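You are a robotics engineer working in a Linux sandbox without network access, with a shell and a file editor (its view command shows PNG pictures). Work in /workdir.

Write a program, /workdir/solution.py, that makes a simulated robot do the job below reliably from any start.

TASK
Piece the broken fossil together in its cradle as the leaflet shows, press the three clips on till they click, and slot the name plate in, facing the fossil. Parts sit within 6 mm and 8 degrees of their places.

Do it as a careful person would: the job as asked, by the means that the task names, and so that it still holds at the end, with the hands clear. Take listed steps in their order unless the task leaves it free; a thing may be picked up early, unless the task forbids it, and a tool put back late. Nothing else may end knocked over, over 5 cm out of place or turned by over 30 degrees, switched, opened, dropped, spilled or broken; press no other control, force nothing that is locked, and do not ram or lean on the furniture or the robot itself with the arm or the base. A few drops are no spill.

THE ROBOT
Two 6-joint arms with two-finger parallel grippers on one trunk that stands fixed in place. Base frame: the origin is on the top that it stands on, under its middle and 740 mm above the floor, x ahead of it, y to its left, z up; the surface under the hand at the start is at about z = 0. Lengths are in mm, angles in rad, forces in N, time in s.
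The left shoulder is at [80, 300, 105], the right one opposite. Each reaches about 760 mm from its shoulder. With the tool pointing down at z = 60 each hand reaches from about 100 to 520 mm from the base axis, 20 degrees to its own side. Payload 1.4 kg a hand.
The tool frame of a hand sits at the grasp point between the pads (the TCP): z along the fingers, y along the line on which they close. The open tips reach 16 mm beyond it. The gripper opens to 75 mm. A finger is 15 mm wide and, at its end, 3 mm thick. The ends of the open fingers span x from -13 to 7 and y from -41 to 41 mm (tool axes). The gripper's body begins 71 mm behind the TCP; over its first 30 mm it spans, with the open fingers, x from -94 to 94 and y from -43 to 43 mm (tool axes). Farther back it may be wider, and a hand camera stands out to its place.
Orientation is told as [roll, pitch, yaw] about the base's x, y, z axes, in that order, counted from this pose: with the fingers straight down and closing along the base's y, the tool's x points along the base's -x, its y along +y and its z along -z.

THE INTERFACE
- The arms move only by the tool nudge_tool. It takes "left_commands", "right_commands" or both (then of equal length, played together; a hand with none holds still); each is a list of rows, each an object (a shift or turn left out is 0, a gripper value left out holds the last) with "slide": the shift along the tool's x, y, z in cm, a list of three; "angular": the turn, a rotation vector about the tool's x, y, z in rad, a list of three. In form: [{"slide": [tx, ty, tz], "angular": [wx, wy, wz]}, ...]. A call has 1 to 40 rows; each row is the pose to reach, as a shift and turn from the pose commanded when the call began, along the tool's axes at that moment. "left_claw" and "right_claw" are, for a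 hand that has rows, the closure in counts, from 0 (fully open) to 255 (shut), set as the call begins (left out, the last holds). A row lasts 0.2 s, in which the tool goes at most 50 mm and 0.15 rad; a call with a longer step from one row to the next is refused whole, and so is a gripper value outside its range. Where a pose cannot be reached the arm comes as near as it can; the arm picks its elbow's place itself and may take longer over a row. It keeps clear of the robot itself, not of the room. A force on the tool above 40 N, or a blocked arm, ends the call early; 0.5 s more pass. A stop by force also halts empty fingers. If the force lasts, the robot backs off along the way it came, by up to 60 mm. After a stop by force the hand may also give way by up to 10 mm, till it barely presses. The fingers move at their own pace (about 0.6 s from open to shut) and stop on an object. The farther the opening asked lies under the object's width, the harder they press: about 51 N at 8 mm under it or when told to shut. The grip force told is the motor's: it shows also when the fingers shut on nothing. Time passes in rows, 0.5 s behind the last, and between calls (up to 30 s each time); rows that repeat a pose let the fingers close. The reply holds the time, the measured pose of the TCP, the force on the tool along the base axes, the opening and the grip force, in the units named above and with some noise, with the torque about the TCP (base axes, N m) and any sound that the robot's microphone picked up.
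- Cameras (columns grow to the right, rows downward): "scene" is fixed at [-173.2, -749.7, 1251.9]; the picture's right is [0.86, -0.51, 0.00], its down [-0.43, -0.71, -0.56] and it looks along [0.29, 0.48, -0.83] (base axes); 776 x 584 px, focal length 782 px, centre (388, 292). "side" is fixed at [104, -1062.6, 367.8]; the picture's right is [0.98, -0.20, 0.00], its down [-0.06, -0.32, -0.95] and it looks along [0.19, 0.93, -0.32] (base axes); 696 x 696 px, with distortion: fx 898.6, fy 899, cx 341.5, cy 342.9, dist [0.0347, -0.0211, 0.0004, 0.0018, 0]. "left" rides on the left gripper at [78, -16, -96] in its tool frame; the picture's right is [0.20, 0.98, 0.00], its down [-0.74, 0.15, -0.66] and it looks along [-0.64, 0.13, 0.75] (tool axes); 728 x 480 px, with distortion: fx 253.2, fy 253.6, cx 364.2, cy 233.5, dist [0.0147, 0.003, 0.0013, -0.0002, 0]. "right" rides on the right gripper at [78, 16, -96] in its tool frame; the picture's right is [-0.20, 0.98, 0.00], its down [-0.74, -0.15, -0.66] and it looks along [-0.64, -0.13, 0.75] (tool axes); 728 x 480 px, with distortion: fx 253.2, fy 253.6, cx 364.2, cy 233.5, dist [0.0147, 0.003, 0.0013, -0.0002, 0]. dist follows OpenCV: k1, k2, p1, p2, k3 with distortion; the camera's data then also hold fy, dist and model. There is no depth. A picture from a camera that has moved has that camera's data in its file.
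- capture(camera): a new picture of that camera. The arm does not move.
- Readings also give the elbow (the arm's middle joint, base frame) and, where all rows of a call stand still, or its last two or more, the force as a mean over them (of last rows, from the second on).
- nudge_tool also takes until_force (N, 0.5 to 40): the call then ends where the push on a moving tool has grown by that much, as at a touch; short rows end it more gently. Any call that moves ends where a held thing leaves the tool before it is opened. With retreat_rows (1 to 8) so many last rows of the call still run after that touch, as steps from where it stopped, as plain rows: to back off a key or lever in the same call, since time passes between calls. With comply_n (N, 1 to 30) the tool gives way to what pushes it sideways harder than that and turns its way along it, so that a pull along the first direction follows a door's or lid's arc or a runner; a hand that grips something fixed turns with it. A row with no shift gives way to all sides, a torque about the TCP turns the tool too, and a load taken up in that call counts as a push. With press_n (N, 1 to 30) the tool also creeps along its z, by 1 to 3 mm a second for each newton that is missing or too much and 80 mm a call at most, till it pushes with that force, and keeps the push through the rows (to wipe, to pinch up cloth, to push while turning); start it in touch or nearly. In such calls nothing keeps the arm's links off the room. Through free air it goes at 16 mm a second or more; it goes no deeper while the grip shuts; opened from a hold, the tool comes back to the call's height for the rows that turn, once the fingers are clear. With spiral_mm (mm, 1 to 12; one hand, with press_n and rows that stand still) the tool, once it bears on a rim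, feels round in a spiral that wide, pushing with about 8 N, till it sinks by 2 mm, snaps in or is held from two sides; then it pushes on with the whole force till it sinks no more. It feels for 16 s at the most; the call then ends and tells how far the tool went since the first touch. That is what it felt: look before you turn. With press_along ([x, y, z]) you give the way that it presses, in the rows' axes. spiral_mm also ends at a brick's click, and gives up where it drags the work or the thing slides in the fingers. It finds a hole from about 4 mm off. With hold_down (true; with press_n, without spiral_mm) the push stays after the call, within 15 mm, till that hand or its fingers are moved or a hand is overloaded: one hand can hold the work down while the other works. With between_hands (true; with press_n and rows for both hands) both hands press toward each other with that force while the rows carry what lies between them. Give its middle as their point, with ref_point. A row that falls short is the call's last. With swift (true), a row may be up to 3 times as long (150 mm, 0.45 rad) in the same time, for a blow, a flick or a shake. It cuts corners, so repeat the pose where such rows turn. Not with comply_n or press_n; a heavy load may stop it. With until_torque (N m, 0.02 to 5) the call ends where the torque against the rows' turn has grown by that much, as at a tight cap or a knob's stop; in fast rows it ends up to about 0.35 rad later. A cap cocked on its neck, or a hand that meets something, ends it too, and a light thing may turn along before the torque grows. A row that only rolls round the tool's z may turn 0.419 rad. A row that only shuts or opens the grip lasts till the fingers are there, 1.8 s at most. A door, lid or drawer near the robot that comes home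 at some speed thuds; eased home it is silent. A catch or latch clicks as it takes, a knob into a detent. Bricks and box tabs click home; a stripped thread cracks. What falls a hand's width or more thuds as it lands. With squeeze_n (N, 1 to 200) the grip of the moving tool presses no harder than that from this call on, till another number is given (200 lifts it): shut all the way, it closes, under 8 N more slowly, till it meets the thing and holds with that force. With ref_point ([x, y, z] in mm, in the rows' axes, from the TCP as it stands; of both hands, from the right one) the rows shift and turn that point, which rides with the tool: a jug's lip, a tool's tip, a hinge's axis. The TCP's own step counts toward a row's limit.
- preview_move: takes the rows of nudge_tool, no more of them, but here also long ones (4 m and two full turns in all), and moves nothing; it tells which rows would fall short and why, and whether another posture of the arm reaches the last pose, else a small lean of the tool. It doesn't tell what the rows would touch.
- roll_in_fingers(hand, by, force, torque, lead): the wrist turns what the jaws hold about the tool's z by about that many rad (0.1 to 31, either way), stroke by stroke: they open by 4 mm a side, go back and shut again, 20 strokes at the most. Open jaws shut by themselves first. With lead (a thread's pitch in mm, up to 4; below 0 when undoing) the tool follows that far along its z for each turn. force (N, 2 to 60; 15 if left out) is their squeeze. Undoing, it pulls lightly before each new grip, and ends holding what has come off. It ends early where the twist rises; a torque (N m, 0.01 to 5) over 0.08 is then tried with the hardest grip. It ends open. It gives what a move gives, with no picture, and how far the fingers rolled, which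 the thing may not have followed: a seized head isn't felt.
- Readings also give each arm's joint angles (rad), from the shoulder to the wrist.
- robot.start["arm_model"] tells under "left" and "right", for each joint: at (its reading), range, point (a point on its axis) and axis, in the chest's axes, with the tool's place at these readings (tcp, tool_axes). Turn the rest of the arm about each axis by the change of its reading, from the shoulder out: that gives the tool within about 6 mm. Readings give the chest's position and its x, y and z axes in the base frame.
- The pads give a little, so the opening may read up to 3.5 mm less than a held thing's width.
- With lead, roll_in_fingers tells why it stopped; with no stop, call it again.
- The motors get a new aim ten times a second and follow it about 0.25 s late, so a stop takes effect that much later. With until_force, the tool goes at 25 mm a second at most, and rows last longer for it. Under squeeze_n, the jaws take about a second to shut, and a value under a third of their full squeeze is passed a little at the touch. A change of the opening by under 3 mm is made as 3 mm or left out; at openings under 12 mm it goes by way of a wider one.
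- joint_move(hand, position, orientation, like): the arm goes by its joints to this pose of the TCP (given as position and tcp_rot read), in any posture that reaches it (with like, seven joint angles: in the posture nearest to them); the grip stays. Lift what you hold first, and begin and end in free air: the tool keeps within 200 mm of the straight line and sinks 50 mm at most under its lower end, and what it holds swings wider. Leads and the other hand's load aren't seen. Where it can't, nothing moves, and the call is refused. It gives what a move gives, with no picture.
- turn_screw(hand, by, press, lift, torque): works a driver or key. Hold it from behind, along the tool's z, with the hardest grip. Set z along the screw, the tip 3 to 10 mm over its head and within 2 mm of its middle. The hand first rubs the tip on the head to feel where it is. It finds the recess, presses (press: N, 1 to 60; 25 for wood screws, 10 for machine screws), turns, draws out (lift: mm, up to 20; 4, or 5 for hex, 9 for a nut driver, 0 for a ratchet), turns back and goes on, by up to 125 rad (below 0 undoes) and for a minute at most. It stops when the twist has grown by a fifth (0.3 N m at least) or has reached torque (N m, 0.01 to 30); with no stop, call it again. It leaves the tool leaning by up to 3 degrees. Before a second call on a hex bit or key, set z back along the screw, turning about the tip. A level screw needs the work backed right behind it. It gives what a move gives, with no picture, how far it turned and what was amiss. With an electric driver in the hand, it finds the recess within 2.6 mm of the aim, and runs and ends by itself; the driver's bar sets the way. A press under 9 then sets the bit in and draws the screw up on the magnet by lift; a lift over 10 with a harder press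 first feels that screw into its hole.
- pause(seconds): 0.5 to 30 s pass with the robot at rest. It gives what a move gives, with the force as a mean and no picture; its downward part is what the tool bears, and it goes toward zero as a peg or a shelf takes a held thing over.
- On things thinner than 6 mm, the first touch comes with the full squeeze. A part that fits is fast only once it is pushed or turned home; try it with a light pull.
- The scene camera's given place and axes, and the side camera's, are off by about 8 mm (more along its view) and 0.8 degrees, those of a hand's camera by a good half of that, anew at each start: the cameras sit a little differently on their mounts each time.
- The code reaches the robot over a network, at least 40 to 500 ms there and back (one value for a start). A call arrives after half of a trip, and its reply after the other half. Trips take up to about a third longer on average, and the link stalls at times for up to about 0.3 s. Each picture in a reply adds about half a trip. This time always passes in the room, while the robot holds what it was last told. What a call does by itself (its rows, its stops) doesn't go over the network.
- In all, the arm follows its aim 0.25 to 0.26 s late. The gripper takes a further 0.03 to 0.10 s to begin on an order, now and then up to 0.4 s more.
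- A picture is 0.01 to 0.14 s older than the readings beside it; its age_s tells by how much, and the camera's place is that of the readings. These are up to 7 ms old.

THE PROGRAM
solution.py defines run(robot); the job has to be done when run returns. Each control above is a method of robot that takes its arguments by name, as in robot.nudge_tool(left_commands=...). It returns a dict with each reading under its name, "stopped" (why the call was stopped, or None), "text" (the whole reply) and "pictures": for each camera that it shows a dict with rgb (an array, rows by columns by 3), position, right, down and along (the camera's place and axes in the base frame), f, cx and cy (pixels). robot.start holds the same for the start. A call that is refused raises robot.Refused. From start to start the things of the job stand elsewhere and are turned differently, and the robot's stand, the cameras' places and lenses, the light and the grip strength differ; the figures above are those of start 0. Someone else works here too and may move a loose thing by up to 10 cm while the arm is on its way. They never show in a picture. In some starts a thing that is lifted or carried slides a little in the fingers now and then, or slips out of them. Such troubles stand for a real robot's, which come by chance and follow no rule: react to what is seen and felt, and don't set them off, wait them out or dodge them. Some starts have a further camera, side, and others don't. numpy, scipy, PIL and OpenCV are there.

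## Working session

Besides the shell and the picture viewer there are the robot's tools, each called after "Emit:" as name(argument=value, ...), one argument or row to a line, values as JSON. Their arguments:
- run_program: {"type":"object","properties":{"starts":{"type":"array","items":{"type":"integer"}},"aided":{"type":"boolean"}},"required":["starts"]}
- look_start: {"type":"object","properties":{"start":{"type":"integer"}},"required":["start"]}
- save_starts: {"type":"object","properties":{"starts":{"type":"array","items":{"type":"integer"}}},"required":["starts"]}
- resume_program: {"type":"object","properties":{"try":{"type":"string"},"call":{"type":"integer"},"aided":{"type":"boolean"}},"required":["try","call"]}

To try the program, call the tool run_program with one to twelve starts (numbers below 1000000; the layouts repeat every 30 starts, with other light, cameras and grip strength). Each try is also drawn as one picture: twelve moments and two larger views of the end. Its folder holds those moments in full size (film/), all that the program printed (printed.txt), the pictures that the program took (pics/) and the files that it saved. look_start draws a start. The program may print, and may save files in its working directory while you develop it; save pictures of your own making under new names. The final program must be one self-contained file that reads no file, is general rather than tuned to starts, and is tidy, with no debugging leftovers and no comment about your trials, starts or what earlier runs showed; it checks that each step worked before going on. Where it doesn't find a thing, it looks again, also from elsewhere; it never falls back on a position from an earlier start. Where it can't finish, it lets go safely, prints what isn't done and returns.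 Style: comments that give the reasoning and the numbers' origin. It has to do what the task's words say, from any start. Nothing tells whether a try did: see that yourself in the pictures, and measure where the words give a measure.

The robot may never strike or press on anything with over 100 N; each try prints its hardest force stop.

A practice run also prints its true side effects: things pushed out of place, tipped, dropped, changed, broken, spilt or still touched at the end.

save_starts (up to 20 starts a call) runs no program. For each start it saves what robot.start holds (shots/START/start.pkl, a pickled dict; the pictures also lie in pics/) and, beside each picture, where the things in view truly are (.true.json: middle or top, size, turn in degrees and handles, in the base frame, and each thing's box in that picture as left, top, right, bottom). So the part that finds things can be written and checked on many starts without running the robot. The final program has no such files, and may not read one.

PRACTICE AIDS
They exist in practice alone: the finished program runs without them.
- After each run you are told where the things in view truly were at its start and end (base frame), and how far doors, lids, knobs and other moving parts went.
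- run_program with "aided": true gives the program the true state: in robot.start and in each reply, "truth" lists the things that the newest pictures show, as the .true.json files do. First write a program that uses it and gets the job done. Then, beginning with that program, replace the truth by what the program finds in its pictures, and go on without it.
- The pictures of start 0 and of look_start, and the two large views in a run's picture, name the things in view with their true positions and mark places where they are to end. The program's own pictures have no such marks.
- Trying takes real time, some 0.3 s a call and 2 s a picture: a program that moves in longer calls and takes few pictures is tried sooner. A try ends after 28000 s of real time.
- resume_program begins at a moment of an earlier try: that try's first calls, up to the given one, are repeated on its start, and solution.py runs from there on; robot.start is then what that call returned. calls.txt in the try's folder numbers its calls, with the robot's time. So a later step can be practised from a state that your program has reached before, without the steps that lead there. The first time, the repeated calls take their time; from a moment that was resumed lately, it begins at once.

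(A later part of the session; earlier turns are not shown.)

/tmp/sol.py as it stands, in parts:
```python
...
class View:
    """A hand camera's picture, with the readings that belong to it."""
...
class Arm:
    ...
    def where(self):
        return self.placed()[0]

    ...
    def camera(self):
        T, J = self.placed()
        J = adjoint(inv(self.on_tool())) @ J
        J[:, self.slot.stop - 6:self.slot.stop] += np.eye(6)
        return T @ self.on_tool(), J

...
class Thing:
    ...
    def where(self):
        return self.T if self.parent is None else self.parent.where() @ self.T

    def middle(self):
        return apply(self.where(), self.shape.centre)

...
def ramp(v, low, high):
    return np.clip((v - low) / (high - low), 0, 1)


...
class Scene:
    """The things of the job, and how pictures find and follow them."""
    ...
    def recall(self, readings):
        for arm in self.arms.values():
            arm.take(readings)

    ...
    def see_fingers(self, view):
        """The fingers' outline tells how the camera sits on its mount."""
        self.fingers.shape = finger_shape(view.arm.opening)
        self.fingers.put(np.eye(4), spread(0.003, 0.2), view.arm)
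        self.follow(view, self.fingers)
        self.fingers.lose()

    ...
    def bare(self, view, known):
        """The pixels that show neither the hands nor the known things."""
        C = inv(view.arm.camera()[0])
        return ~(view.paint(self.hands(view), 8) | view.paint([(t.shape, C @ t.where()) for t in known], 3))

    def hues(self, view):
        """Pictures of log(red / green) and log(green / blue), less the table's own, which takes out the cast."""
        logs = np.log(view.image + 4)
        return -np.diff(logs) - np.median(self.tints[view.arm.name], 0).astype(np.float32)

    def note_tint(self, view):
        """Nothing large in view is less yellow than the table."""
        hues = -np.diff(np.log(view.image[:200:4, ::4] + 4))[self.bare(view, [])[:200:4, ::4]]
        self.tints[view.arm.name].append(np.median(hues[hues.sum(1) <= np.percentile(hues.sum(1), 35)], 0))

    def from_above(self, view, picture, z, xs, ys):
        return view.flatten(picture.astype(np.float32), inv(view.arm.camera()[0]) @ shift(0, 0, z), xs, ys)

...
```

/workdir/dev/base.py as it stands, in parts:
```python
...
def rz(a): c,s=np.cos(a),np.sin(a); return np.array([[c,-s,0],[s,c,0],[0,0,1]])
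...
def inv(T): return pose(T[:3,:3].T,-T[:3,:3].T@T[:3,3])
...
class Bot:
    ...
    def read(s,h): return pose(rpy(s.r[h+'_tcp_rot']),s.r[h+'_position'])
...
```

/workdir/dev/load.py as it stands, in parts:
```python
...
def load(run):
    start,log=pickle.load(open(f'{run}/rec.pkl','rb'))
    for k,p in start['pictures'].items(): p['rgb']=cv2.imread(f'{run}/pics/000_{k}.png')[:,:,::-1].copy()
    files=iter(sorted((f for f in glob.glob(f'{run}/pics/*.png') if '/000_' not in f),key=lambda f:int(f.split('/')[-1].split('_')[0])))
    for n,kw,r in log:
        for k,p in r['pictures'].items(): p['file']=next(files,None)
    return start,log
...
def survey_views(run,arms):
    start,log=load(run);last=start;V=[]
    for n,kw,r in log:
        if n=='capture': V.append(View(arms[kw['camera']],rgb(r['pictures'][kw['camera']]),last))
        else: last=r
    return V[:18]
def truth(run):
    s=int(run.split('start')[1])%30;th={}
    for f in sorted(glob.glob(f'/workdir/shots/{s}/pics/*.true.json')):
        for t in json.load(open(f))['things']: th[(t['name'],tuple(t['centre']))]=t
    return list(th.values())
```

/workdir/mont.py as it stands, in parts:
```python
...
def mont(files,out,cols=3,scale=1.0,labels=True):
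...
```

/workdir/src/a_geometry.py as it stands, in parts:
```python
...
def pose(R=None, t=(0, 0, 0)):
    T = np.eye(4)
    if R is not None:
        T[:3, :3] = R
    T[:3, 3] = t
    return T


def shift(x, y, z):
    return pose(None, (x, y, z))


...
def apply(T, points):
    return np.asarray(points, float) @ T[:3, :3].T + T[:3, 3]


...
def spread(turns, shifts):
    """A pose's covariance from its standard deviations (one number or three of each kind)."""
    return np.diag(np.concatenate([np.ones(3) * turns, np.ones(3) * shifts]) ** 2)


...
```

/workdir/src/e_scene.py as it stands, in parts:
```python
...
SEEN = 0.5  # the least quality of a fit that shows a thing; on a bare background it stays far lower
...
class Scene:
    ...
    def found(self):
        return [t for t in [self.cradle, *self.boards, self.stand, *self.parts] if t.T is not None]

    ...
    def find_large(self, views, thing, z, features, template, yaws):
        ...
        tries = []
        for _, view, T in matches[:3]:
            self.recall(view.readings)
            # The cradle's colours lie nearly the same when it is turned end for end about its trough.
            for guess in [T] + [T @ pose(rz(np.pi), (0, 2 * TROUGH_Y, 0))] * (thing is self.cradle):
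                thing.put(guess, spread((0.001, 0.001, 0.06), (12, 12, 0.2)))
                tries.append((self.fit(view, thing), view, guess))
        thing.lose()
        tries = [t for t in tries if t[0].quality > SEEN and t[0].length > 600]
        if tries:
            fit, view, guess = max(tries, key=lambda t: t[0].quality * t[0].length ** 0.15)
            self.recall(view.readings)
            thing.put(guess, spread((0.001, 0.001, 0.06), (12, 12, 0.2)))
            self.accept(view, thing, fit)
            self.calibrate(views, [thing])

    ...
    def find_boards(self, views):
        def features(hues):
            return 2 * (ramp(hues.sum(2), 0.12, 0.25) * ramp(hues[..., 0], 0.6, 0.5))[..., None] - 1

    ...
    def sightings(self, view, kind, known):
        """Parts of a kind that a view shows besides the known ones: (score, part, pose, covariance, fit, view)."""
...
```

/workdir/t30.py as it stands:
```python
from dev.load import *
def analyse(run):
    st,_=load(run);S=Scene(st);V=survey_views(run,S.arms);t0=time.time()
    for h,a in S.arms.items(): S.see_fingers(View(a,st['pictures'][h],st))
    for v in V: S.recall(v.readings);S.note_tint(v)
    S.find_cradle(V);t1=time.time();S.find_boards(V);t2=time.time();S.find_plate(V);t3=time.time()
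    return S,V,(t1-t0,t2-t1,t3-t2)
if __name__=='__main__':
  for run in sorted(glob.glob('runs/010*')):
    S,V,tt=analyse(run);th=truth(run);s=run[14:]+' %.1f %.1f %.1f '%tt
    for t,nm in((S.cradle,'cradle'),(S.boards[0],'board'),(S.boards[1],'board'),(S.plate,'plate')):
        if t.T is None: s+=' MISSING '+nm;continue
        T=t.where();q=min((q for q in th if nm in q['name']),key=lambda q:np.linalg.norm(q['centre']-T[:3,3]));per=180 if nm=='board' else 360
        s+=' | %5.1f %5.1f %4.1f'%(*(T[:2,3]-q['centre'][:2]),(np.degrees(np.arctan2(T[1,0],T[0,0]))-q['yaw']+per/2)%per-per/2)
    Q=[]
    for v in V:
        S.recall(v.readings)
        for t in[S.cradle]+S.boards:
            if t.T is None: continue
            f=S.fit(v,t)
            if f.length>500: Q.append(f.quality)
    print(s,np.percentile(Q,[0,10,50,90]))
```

```bash
cd /workdir && cat dev/base.py dev/ex5.py; ls runs/010_start3 runs/010_start3/pics | head -60
```

```text
import numpy as np, pickle, time, cv2
from scipy.spatial.transform import Rotation
np.set_printoptions(precision=3,suppress=True,linewidth=160)
DOWN=np.diag([-1.,1,-1])
def rx(a): c,s=np.cos(a),np.sin(a); return np.array([[1,0,0],[0,c,-s],[0,s,c]])
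def ry(a): c,s=np.cos(a),np.sin(a); return np.array([[c,0,s],[0,1,0],[-s,0,c]])
def rz(a): c,s=np.cos(a),np.sin(a); return np.array([[c,-s,0],[s,c,0],[0,0,1]])
def pose(R=None,t=(0,0,0)):
    T=np.eye(4)
    if R is not None: T[:3,:3]=R
    T[:3,3]=t; return T
def inv(T): return pose(T[:3,:3].T,-T[:3,:3].T@T[:3,3])
def rotvec(R): return Rotation.from_matrix(R).as_rotvec()
def rotmat(v): return Rotation.from_rotvec(v).as_matrix()
def rpy(a): return Rotation.from_euler('xyz',a).as_matrix()@DOWN
def wrap(a): return (a+np.pi)%(2*np.pi)-np.pi
SIDE={'left':1,'right':-1}
UP,FX,FZ,WR=264.,245.,60.,74.
TCPW=np.array([44.,0,166.3])
LO=np.array([-2.58,-1.535,-1.535,-3.106,-1.535,-2.059]);HI=np.array([2.58,2.059,1.483,-0.035,1.535,2.059])
def canon(h,q):
    s=SIDE[h]; return np.array([-s*q[0],q[1],q[3]-np.pi/2,q[4]-np.pi/2,s*(q[5]-np.pi/2),s*q[6]])
def fk(h,a,links=False):
    R=rz(a[0]);p0=np.array([60,300*SIDE[h],105.])+R@[20,0,0]
    R=R@ry(a[1]);p1=p0+R@[0,0,UP]
    R=R@ry(a[2]);p2=p1+R@[FX,0,FZ]
    R=R@ry(a[3]);p3=p2+R@[0,0,-WR]
    R=R@rx(a[4])@rz(a[5])@DOWN
    T=pose(R,p3+R@TCPW)
    return (T,[p0,p1,p2,p3]) if links else T
def ik(h,T,margin=0.0):
    R=T[:3,:3];w=T[:3,3]-R@TCPW-[60,300*SIDE[h],105.]
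    a0=np.arctan2(w[1],w[0]);M=rz(-a0)@R@DOWN
    a4=np.arcsin(np.clip(-M[1,2],-1,1));p=np.arctan2(M[0,2],M[2,2]);a5=np.arctan2(M[1,0],M[1,1])
    x=np.hypot(w[0],w[1])-20+WR*np.sin(p);z=w[2]+WR*np.cos(p)
    F=np.hypot(FX,FZ);d=np.hypot(x,z);c=(UP**2+d*d-F*F)/(2*UP*d)
    if abs(c)>0.995: return None
    a1=np.arctan2(x,z)-np.arccos(c)
    pf=np.arctan2(-(z-UP*np.cos(a1)),x-UP*np.sin(a1))+np.arctan2(FZ,FX)
    a=np.array([a0,a1,pf-a1,p-pf,a4,a5])
    if np.any(a<LO+margin) or np.any(a>HI-margin): return None
    return a
class Bot:
    def __init__(s,robot):
        s.robot=robot;s.r=robot.start;s.log=[];s.cmd={h:s.read(h) for h in SIDE};s.pics=[]
    def read(s,h): return pose(rpy(s.r[h+'_tcp_rot']),s.r[h+'_position'])
    def q(s,h): return canon(h,s.r[h+'_joint angles'])
    def send(s,h,Ts,claw=None,**kw):
        for i in range(0,len(Ts),40):
            C=inv(s.cmd[h]);rows=[]
            for T in Ts[i:i+40]:
                D=C@T;rows.append({'slide':(D[:3,3]/10).tolist(),'angular':rotvec(D[:3,:3]).tolist()})
            a={h+'_commands':rows}
            if claw is not None: a[h+'_claw']=int(claw)
            s.r=s.robot.nudge_tool(**a,**kw)
            s.cmd[h]=Ts[i:i+40][-1]
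            s.log.append(dict(h=h,cmd=s.cmd[h],r={k:v for k,v in s.r.items() if k not in('pictures','truth')},n=len(rows),kw=kw))
            if s.r['stopped'] or 'out of reach' in s.r['text']: print('STOP',s.r['stopped'],[l for l in s.r['text'].split('\n') if 'reach' in l]); return False
        return True
    def jmove(s,h,T,**kw):
        a=ik(h,s.cmd[h]);b=ik(h,T)
        if b is None: print('no ik');return False
        if a is None: a=s.q(h)
        n=1
        while True:
            Ts=[fk(h,a+(b-a)*k/n) for k in range(n+1)]
            if all(np.linalg.norm((inv(A)@B)[:3,3])<40 and np.linalg.norm(rotvec((inv(A)@B)[:3,:3]))<0.13 for A,B in zip(Ts,Ts[1:])): break
            n+=1
        return s.send(h,Ts[1:]+[T],**kw)
    def line(s,h,T,step=30,hold=1,**kw):
        A=s.cmd[h];v=rotvec(A[:3,:3].T@T[:3,:3]);d=T[:3,3]-A[:3,3]
        n=int(max(np.linalg.norm(d)/step,np.linalg.norm(v)/0.12))+1
        return s.send(h,[pose(A[:3,:3]@rotmat(v*k/n),A[:3,3]+d*k/n) for k in range(1,n+1)]+[T]*hold,**kw)
    def snap(s,h,tag=''):
        r=s.robot.capture(camera=h);p=r['pictures'][h]
        s.pics.append(dict(h=h,tag=tag,pic=p,truth=r.get('truth'),r={k:v for k,v in s.r.items() if k not in('pictures','truth')},cmd=s.cmd.get(h)))
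        return p
    def save(s): pickle.dump(dict(log=s.log,pics=s.pics,start=s.robot.start),open('log.pkl','wb'))
SURVEY=[(360,90,120,-.4,0),(320,50,150,1.4,.2),(370,210,150,2.0,.4),(290,200,150,1.6,.4),(280,250,150,2.1,.3),(330,410,150,-.7,.1),(320,430,140,-1.4,.4),(220,450,130,-.2,.3),(170,430,150,-.2,.1)]
def run(robot):
    b=Bot(robot)
    for h,s in SIDE.items():
        for x,y,z,yaw,p in SURVEY:
            b.jmove(h,pose(rz(yaw*s)@ry(p)@DOWN,[x,y*s,z]),claw=255);robot.capture(camera=h)
runs/010_start3:
calls.txt
film
film.png
pics
printed.txt
rec.pkl
solution.py

runs/010_start3/pics:
000_left.json
000_left.png
000_right.json
000_right.png
000_scene.json
000_scene.png
000_side.json
000_side.png
002_left.json
002_left.png
005_left.json
005_left.png
007_left.json
007_left.png
009_left.json
009_left.png
012_left.json
012_left.png
015_left.json
015_left.png
017_left.json
017_left.png
020_left.json
020_left.png
022_left.json
022_left.png
024_right.json
024_right.png
027_right.json
027_right.png
029_right.json
029_right.png
031_right.json
031_right.png
034_right.json
034_right.png
037_right.json
037_right.png
039_right.json
039_right.png
042_right.json
042_right.png
044_right.json
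044_right.png
```

View /workdir/start0/pics/000_scene.png

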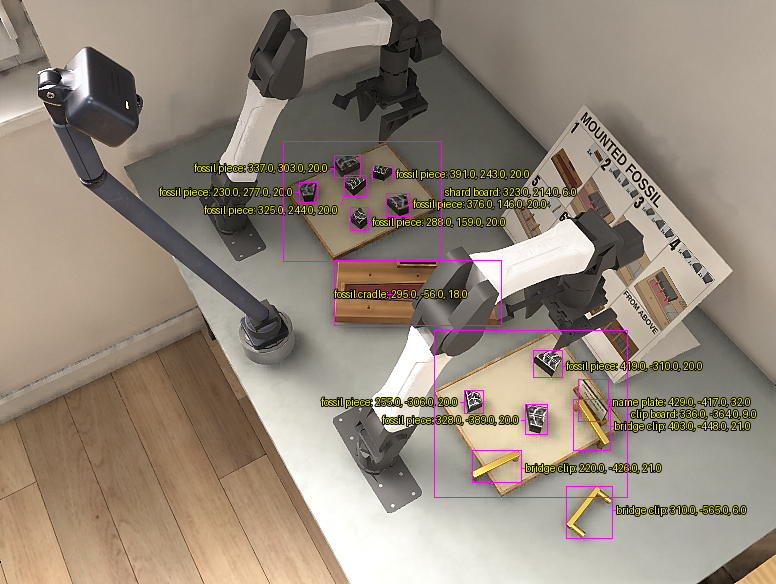

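```bash
cd /workdir && cat mont.py && python - <<'E'
from dev.load import *
for t in truth('runs/010_start3'): print({k:v for k,v in t.items() if k!='box'})
E
cat runs/010_start3/printed.txt | tail -20
```

```text
import cv2,numpy as np,sys
def mont(files,out,cols=3,scale=1.0,labels=True):
    ims=[]
    for f in files:
        im=cv2.imread(f) if isinstance(f,str) else f
        if scale!=1: im=cv2.resize(im,None,fx=scale,fy=scale,interpolation=cv2.INTER_AREA if scale<1 else cv2.INTER_CUBIC)
        if labels and isinstance(f,str): cv2.putText(im,f[-28:],(3,12),0,0.4,(0,255,255),1)
        ims.append(im)
    h=max(i.shape[0] for i in ims);w=max(i.shape[1] for i in ims)
    rows=(len(ims)+cols-1)//cols
    M=np.zeros((rows*h,cols*w,3),np.uint8)
    for k,i in enumerate(ims):
        M[k//cols*h:k//cols*h+i.shape[0],k%cols*w:k%cols*w+i.shape[1]]=i
    cv2.imwrite(out,M)
if __name__=='__main__':
    mont(sys.argv[4:],sys.argv[1],int(sys.argv[2]),float(sys.argv[3]))
{'name': 'fossil cradle', 'centre': [296.0, -171.0, 18.0], 'size': [316.0, 132.0, 35.0], 'yaw': -155.0, 'tilt': 0, 'foot_top_z': [0.0, 35.0]}
{'name': 'fossil piece', 'centre': [305.0, 93.0, 20.0], 'size': [38.0, 26.0, 22.0], 'yaw': 175.0, 'tilt': 0, 'foot_top_z': [9.0, 31.0]}
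{'name': 'fossil piece', 'centre': [242.0, -414.0, 20.0], 'size': [37.0, 28.0, 22.0], 'yaw': -111.0, 'tilt': 0, 'foot_top_z': [9.0, 31.0]}
{'name': 'fossil piece', 'centre': [412.0, 165.0, 20.0], 'size': [40.0, 31.0, 22.0], 'yaw': -151.0, 'tilt': 0, 'foot_top_z': [9.0, 31.0]}
{'name': 'fossil piece', 'centre': [237.0, 206.0, 20.0], 'size': [36.0, 34.0, 22.0], 'yaw': 122.0, 'tilt': 0, 'foot_top_z': [9.0, 31.0]}
{'name': 'fossil piece', 'centre': [388.0, -389.0, 20.0], 'size': [44.0, 37.0, 22.0], 'yaw': 177.0, 'tilt': 0, 'foot_top_z': [9.0, 31.0]}
{'name': 'fossil piece', 'centre': [229.0, 137.0, 20.0], 'size': [37.0, 40.0, 22.0], 'yaw': 176.0, 'tilt': 0, 'foot_top_z': [9.0, 31.0]}
{'name': 'fossil piece', 'centre': [385.0, 54.0, 20.0], 'size': [45.0, 43.0, 22.0], 'yaw': -91.0, 'tilt': 0, 'foot_top_z': [9.0, 31.0]}
{'name': 'fossil piece', 'centre': [305.0, -411.0, 20.0], 'size': [37.0, 45.0, 22.0], 'yaw': -157.0, 'tilt': 0, 'foot_top_z': [9.0, 31.0]}
{'name': 'fossil piece', 'centre': [317.0, 165.0, 20.0], 'size': [34.0, 48.0, 22.0], 'yaw': -111.0, 'tilt': 0, 'foot_top_z': [9.0, 31.0]}
{'name': 'name plate', 'centre': [417.0, -524.0, 32.0], 'size': [70.0, 4.0, 46.0], 'yaw': -91.0, 'tilt': 0, 'foot_top_z': [9.0, 55.0]}
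{'name': 'bridge clip', 'centre': [217.0, -526.0, 15.0], 'size': [11.0, 87.0, 32.0], 'yaw': 8.0, 'tilt': 90, 'foot_top_z': [9.0, 20.0]}
{'name': 'bridge clip', 'centre': [227.0, -608.0, 6.0], 'size': [11.0, 87.0, 32.0], 'yaw': -97.0, 'tilt': 90, 'foot_top_z': [0.0, 11.0]}
{'name': 'bridge clip', 'centre': [356.0, -549.0, 15.0], 'size': [11.0, 87.0, 32.0], 'yaw': -99.0, 'tilt': 90, 'foot_top_z': [9.0, 20.0]}
{'name': 'clip board', 'centre': [323.0, -471.0, 9.0], 'size': [220.0, 260.0, 18.0], 'yaw': -91.0, 'tilt': 0, 'foot_top_z': [0.0, 18.0]}
{'name': 'shard board', 'centre': [310.0, 115.0, 6.0], 'size': [220.0, 260.0, 12.0], 'yaw': -97.0, 'tilt': 0, 'foot_top_z': [0.0, 12.0]}
STOP stopped in row 2 (left hand): the arm was blocked; the commanded pose is now the measured one []
```

```bash
cd /workdir && cat > t31.py <<'E'
from t30 import *
run='runs/010_start3'
S,V,tt=analyse(run)
for b in S.boards: print(b.T[:3,3],np.degrees(np.arctan2(b.T[1,0],b.T[0,0])))
ims=[]
for board in S.boards:
  for ht in (0,np.pi):
    for i,view in enumerate(V):
        S.recall(view.readings)
        place = pose(rz(ht)) @ shift(*STAND_AT)
        S.plate.put(place, spread((0.04, 0.005, 0.02), (1, 1, 0.5)), board)
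        eye = apply(inv(S.plate.where()), view.arm.camera()[0][:3, 3])
        if eye[1] < -25 and np.linalg.norm(eye) < 380:
            f=S.fit(view,S.plate);print(S.plate.where()[:3,3],i,eye,f.quality,f.length)
mont([v.rgb[:330,:,::-1].copy() for v in V[9:]],'v/a.png',3,0.8)
E
python t31.py
```

```text
[304.33 111.5   -0.01] 82.49701688253319
[304.12 111.32   0.04] 82.50232385400575
[216.67 173.48   8.94] 0 [-60.25 -67.59 209.88] 0.0 0.0
[216.67 173.48   8.94] 1 [-168.07 -129.97  250.89] 0.17772622976343996 214.0406743692715
[216.67 173.48   8.94] 2 [  35.36 -179.68  261.44] 0.45541403159269095 194.54636533296127
[216.67 173.48   8.94] 3 [  4.77 -90.71 263.71] 0.06673780292330374 224.15514117069574
[216.67 173.48   8.94] 4 [ 55.73 -92.67 259.38] 0.2602957277077198 279.3017770371481
[216.67 173.48   8.94] 9 [-272.15  -93.83  208.87] 0.0 0.0
[216.67 173.48   8.94] 10 [-156.98 -124.71  250.41] 0.0 0.0
[391.98  49.53   9.04] 0 [ -39.75 -122.41  209.88] 0.2933716912929719 211.8667387137193
[391.98  49.53   9.04] 1 [ 68.07 -60.03 250.89] 0.053986479553717756 265.3721160451896
[391.98  49.53   9.04] 3 [-104.77  -99.29  263.71] 0.0009024381256310394 63.16494596877719
[391.98  49.53   9.04] 4 [-155.73  -97.33  259.38] 0.0 0.0
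[391.98  49.53   9.04] 9 [172.15 -96.17 208.87] 0.2738154296976539 271.30652356778853
[391.98  49.53   9.04] 10 [ 56.98 -65.29 250.41] 0.126737593655992 204.04174030894723
[391.98  49.53   9.04] 12 [234.11 -60.01 262.9 ] 0.0 0.0
[216.45 173.29   9.01] 0 [-59.96 -67.76 209.84] 0.0 0.0
[216.45 173.29   9.01] 1 [-167.76 -130.12  250.88] 0.1788550354343411 213.9645085814937
[216.45 173.29   9.01] 2 [  35.67 -179.85  261.37] 0.455542759928135 194.34468377845775
[216.45 173.29   9.01] 3 [  5.08 -90.88 263.65] 0.06392394520824506 224.20812881011207
[216.45 173.29   9.01] 4 [ 56.04 -92.84 259.29] 0.26089492921913426 279.17075740583783
[216.45 173.29   9.01] 9 [-271.86  -93.98  208.9 ] 0.0 0.0
[216.45 173.29   9.01] 10 [-156.68 -124.86  250.41] 0.0 0.0
[391.78  49.35   9.06] 0 [ -40.04 -122.24  209.84] 0.29675843911621136 212.3577332408551
[391.78  49.35   9.06] 1 [ 67.76 -59.88 250.88] 0.05367131036744073 265.6109924913981
[391.78  49.35   9.06] 3 [-105.08  -99.12  263.65] 0.005072947522644559 63.08393152320794
[391.78  49.35   9.06] 4 [-156.04  -97.16  259.29] 0.0 0.0
[391.78  49.35   9.06] 9 [171.86 -96.02 208.9 ] 0.2744783177108756 271.48413182218906
[391.78  49.35   9.06] 10 [ 56.68 -65.14 250.41] 0.12612425687533477 203.89647321660001
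[391.78  49.35   9.06] 12 [233.8  -59.87 262.96] 0.0 0.0
```

View /workdir/v/a.png

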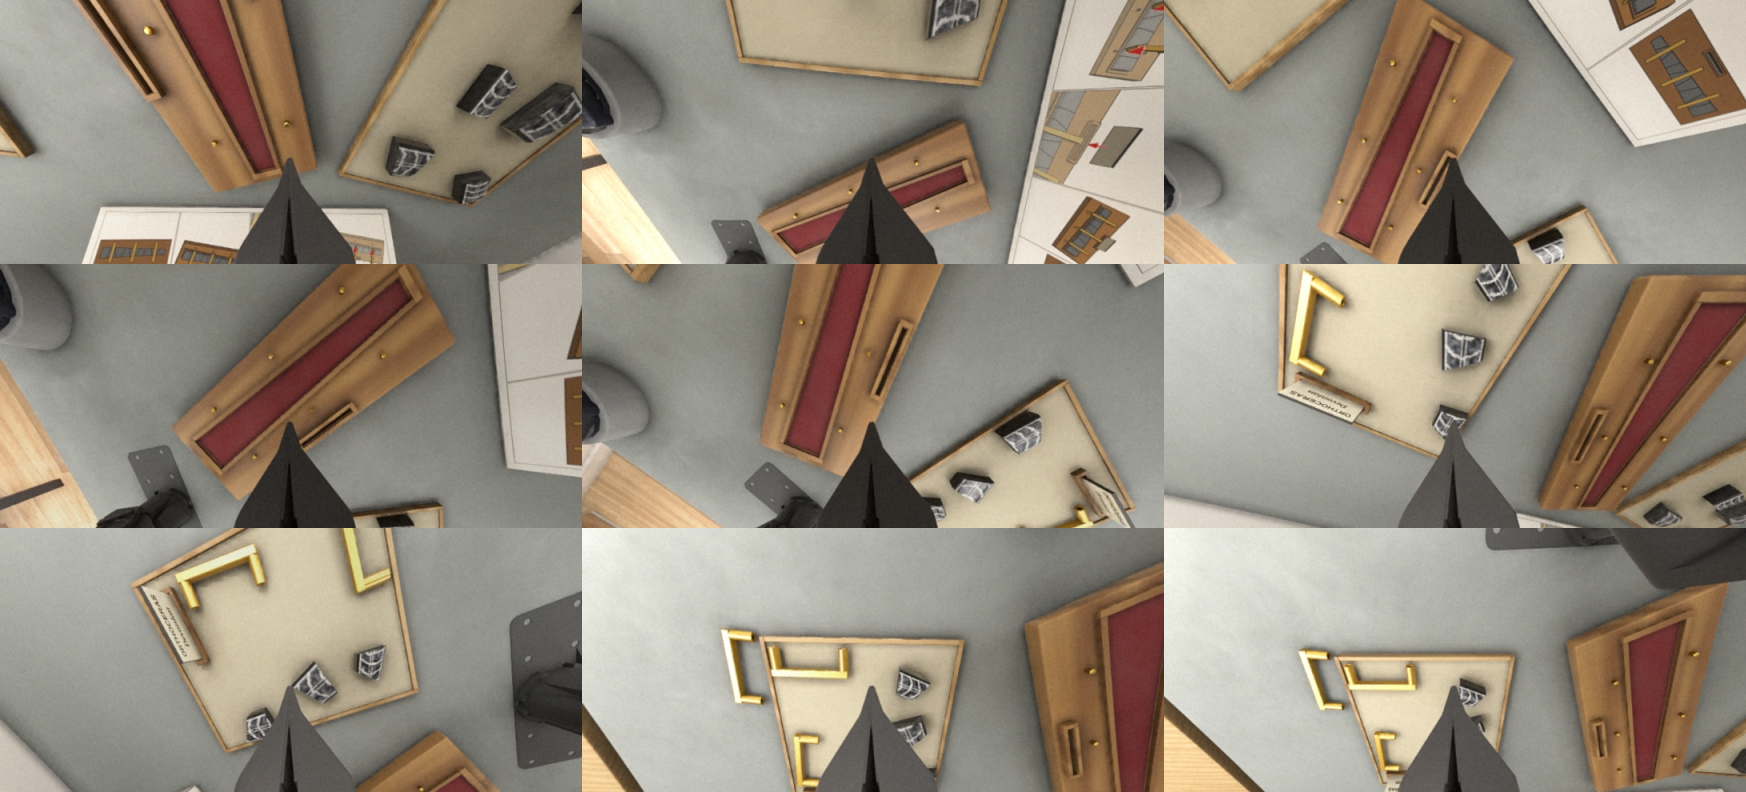

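```bash
cd /workdir && cat > t31.py <<'E'
from t30 import *
run='runs/010_start3'
st,_=load(run);S=Scene(st);V=survey_views(run,S.arms)
for h,a in S.arms.items(): S.see_fingers(View(a,st['pictures'][h],st))
for v in V: S.recall(v.readings);S.note_tint(v)
print({h:np.array(t) for h,t in S.tints.items()})
ims=[]
for v in [V[3],V[5],V[14],V[15],V[16],V[17]]:
    h=S.hues(v);f=ramp(h.sum(2), 0.12, 0.25) * ramp(h[..., 0], 0.6, 0.5)
    ims+= [v.rgb[:330,:,::-1].copy(),np.dstack([f*255]*3).astype(np.uint8)[:330]]
mont(ims,'v/a.png',4,0.55)
E
python t31.py
```

```text
{'left': array([[0.01, 0.08],
       [0.  , 0.06],
       [0.  , 0.06],
       [0.  , 0.06],
       [0.01, 0.06],
       [0.01, 0.07],
       [0.01, 0.08],
       [0.  , 0.07],
       [0.  , 0.07]], dtype=float32), 'right': array([[ 0.  ,  0.05],
       [-0.  ,  0.05],
       [-0.  ,  0.06],
       [-0.  ,  0.05],
       [-0.  ,  0.05],
       [-0.  ,  0.04],
       [-0.01,  0.04],
       [-0.01,  0.04],
       [-0.01,  0.04]], dtype=float32)}
```

View /workdir/v/a.png

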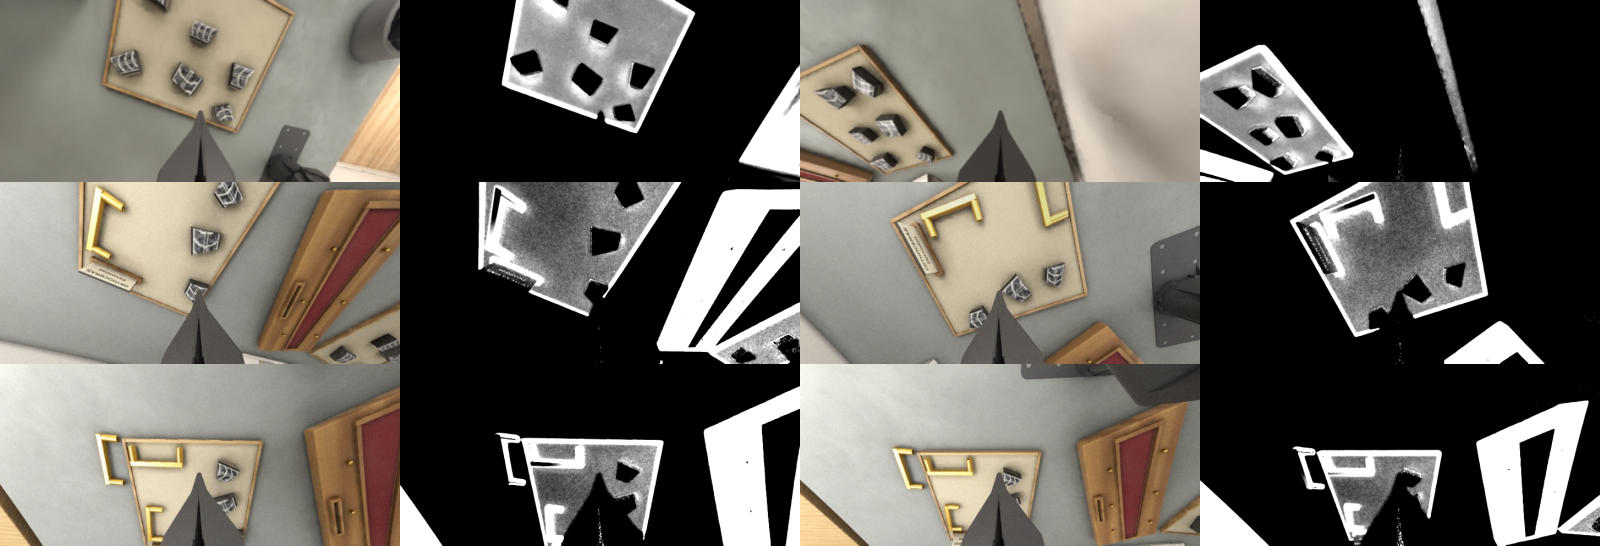

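```bash
cd /workdir && cat > t31.py <<'E'
from t30 import *
for run in sorted(glob.glob('runs/010*')):
    st,_=load(run);S=Scene(st);V=survey_views(run,S.arms)
    for v in V: S.recall(v.readings);S.note_tint(v)
    th=truth(run)
    B=[pose(rz(np.radians(t['yaw'])),t['centre'][:2]+[0]) for t in th if 'board' in t['name']]
    C=[pose(rz(np.radians(t['yaw'])),t['centre'][:2]+[0]) for t in th if 'cradle' in t['name']][0]
    xs,ys=np.arange(100,420,4.),np.arange(-600,450,4.);X,Y=np.meshgrid(xs,ys);P=np.dstack([X,Y,0*X])
    dB=np.min([np.max(abs(apply(inv(b),P))[...,:2]-BOARD_HALF,2) for b in B],0);dC=np.max(abs(apply(inv(C),P))[...,:2]-[157,65],2)
    out=run[9:]
    for h in SIDES:
        L=[];T=[]
        for v in V:
            if v.arm.name!=h: continue
            S.recall(v.readings);m=S.from_above(v,S.bare(v,[]).astype(np.float32),5,xs,ys)>0.99
            H=S.from_above(v,S.hues(v),5,xs,ys).sum(2)
            L+=list(H[m&(dB<-35)]);T+=list(H[m&(dB>45)&(dC>55)])
        out+=' | linen %s table %s'%(np.percentile(L,[25,50,75]),np.percentile(T,[10,50,80,90]))
    print(out)
E
python t31.py
```

```text
start1 | linen [0.19 0.2  0.2 ] table [-0.01  0.    0.02  0.03] | linen [0.19 0.2  0.21] table [-0.01  0.    0.01  0.02]
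start10 | linen [0.19 0.2  0.21] table [-0.01  0.01  0.02  0.03] | linen [0.18 0.19 0.21] table [-0.01  0.01  0.02  0.02]
start12 | linen [0.19 0.21 0.22] table [-0.02 -0.    0.01  0.02] | linen [0.19 0.2  0.2 ] table [-0.01  0.    0.01  0.02]
start15 | linen [0.17 0.2  0.21] table [-0.    0.    0.01  0.01] | linen [0.18 0.19 0.2 ] table [-0.01  0.    0.01  0.01]
start19 | linen [0.19 0.2  0.22] table [-0.01  0.01  0.02  0.02] | linen [0.2  0.21 0.24] table [-0.01  0.    0.02  0.03]
start22 | linen [0.2  0.21 0.21] table [-0.01  0.    0.02  0.03] | linen [0.19 0.2  0.22] table [-0.01  0.    0.01  0.01]
start24 | linen [0.18 0.19 0.21] table [-0.02  0.01  0.02  0.03] | linen [0.18 0.19 0.21] table [-0.02 -0.01  0.01  0.02]
start27 | linen [0.19 0.2  0.21] table [-0.02  0.02  0.04  0.05] | linen [0.19 0.21 0.23] table [-0.01  0.    0.01  0.02]
start3 | linen [0.19 0.2  0.21] table [-0.01  0.01  0.02  0.02] | linen [0.16 0.18 0.2 ] table [-0.01  0.    0.01  0.02]
start4 | linen [0.18 0.2  0.22] table [-0.01  0.    0.01  0.11] | linen [0.15 0.18 0.19] table [-0.    0.01  0.01  0.02]
start7 | linen [0.2  0.21 0.21] table [-0.01  0.    0.03  0.04] | linen [0.16 0.2  0.21] table [-0.    0.    0.01  0.01]
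start8 | linen [0.19 0.19 0.2 ] table [-0.    0.02  0.03  0.03] | linen [0.18 0.2  0.21] table [-0.    0.01  0.01  0.02]
```

```bash
cd /workdir && python - <<'E'
import re
s=open('src/e_scene.py').read()
s=s.replace("ramp(hues.sum(2), 0.12, 0.25)","ramp(hues.sum(2), 0.06, 0.14)")
s=s.replace("""        tries = [t for t in tries if t[0].quality > SEEN and t[0].length > 600]
""","""        tries = [t for t in tries if t[0].quality > SEEN and t[0].length > 600
                 and all(np.linalg.norm(t[2][:2, 3] - other.middle()[:2]) > 130 for other in self.found())]
""")
open('src/e_scene.py','w').write(s)
E
cat > t32.py <<'E'
from t30 import *
for run in sorted(glob.glob('runs/010*'))[:int(sys.argv[1])]:
    S,V,tt=analyse(run);th=truth(run)
    pickle.dump(None,open('/tmp/x','wb'))
    known=S.found()
    print(run,tt)
    tp=[t for t in th if t['name']=='fossil piece'];tp.sort(key=lambda t:t['size'][1])
    tc=[t for t in th if t['name']=='bridge clip']
    for kind,tl in(('piece',tp),('clip',tc)):
      t0=time.time();rows={}
      for i,v in enumerate(V):
        S.recall(v.readings)
        for sc,part,T,_,fit,_ in S.sightings(v,kind,[t for t in known if t.kind!='board']):
            W=v.arm.camera()[0]@fit.T;c=apply(W,part.shape.centre)
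            k=min(range(len(tl)),key=lambda k:np.linalg.norm(c-tl[k]['centre']));d=np.linalg.norm(c-tl[k]['centre'])
            if d>30: k=-1
            if kind=='piece':
                j=S.pieces.index(part);dy=(np.degrees(np.arctan2(W[1,0],W[0,0]))-tl[k]['yaw']+180)%360-180
                rows.setdefault(k,[]).append('v%d:%d%s %.2f/%.2f'%(i,j,'' if abs(dy)<8 else '(%d)'%dy,sc-fit.quality,fit.quality))
            else: rows.setdefault(k,[]).append('v%d:t%d %.2f/%.2f'%(i,np.degrees(np.arccos(W[2,2])),sc-fit.quality,fit.quality))
      print(kind,'%.1fs'%(time.time()-t0))
      for k in range(-1,len(tl)): print('  ',k,tl[k]['tilt'] if k>=0 else '',' '.join(rows.get(k,[]))[:230])
E
python t32.py 2
```

```text
runs/010_start1 (2.062304973602295, 2.7143654823303223, 0.21574163436889648)
piece 5.1s
   -1  
   0 0 v0:1 0.54/0.76 v0:0 0.48/0.83 v2:0 0.55/0.62 v5:0 0.44/0.64 v7:0 0.47/0.77 v8:0 0.43/0.75
   1 0 v14:1 0.39/0.71 v15:1 0.40/0.54 v16:1 0.44/0.68 v17:1 0.49/0.63
   2 0 v0:1 0.39/0.53 v2:2 0.57/0.78 v3:1 0.48/0.58 v3:2 0.41/0.78 v3:3 0.37/0.65 v4:1 0.48/0.67 v4:2 0.47/0.75 v4:3 0.40/0.69
   3 0 v1:3 0.49/0.76 v2:3 0.37/0.74 v3:3 0.68/0.74 v4:3 0.60/0.66
   4 0 v9:4 0.65/0.60 v11:3 0.54/0.53 v11:4 0.48/0.69 v11:5 0.45/0.53 v12:4 0.67/0.72 v12:5 0.60/0.59 v13:4 0.81/0.73
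   5 0 v8:5 0.62/0.81
   6 3 v0:7 0.52/0.52 v0:6 0.46/0.79 v1:7 0.47/0.54 v2:6 0.64/0.80 v2:5 0.54/0.63 v3:6 0.59/0.82 v3:7 0.56/0.54
   7 0 v13:7 0.39/0.60 v14:7 0.61/0.70 v15:5 0.55/0.53 v15:7 0.49/0.78 v15:8 0.47/0.64 v16:7 0.45/0.65
   8 0 v0:7 0.60/0.57 v0:8 0.59/0.73 v3:8 0.64/0.85 v3:7 0.62/0.70 v4:8 0.65/0.85 v4:7 0.59/0.68 v5:8 0.45/0.85 v5:7(178) 0.42/0.75 v5:5(176) 0.40/0.51 v7:8 0.47/0.81 v7:0(176) 0.46/0.50 v8:0(177) 0.46/0.70
clip 3.7s
   -1  v17:t176 0.35/0.55
   0 90 v0:t92 0.63/0.66 v9:t93 0.59/0.71 v9:t94 0.65/0.71 v10:t91 0.38/0.58 v11:t89 0.50/0.79 v11:t177 0.37/0.73 v11:t89 0.50/0.78 v11:t177 0.39/0.73 v12:t96 0.54/0.75 v12:t96 0.60/0.75 v13:t77 0.36/0.74 v14:t89 0.39/0.84
   1 7 v13:t177 0.44/0.62 v13:t4 0.42/0.86 v14:t7 0.62/0.82 v14:t7 0.42/0.82 v15:t175 0.60/0.70 v15:t9 0.54/0.75
   2 90 v17:t101 0.41/0.62 v17:t101 0.44/0.62 v17:t5 0.31/0.66
runs/010_start10 (2.241459846496582, 2.874648332595825, 0.2249774932861328)
piece 5.5s
   -1  
   0 0 v0:0 0.44/0.68 v1:0 0.35/0.61 v4:0 0.51/0.70 v5:0 0.38/0.68
   1 0 v17:1 0.57/0.59
   2 0 v0:2 0.70/0.80 v3:2 0.72/0.60 v3:3 0.66/0.51
   3 0 v1:3 0.59/0.68 v2:3 0.58/0.58 v3:3 0.63/0.70
   4 0 v13:3 0.56/0.60
   5 0 v3:5 0.64/0.60 v4:5 0.60/0.76
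   6 3 v0:6 0.66/0.72 v1:6 0.45/0.62 v2:6 0.45/0.76
   7 0 v13:7 0.43/0.59 v14:7 0.67/0.70 v15:7 0.72/0.75 v16:7 0.54/0.61 v17:0 0.40/0.51
   8 0 v0:8 0.71/0.72 v2:8 0.63/0.75 v2:7 0.55/0.58 v3:8 0.76/0.69 v4:8 0.69/0.78
clip 2.2s
   -1  
   0 7 
   1 0 v15:t179 0.66/0.73 v15:t2 0.58/0.71 v15:t179 0.71/0.73 v15:t3 0.61/0.71
   2 90 v14:t87 0.48/0.64 v15:t178 0.31/0.53
```

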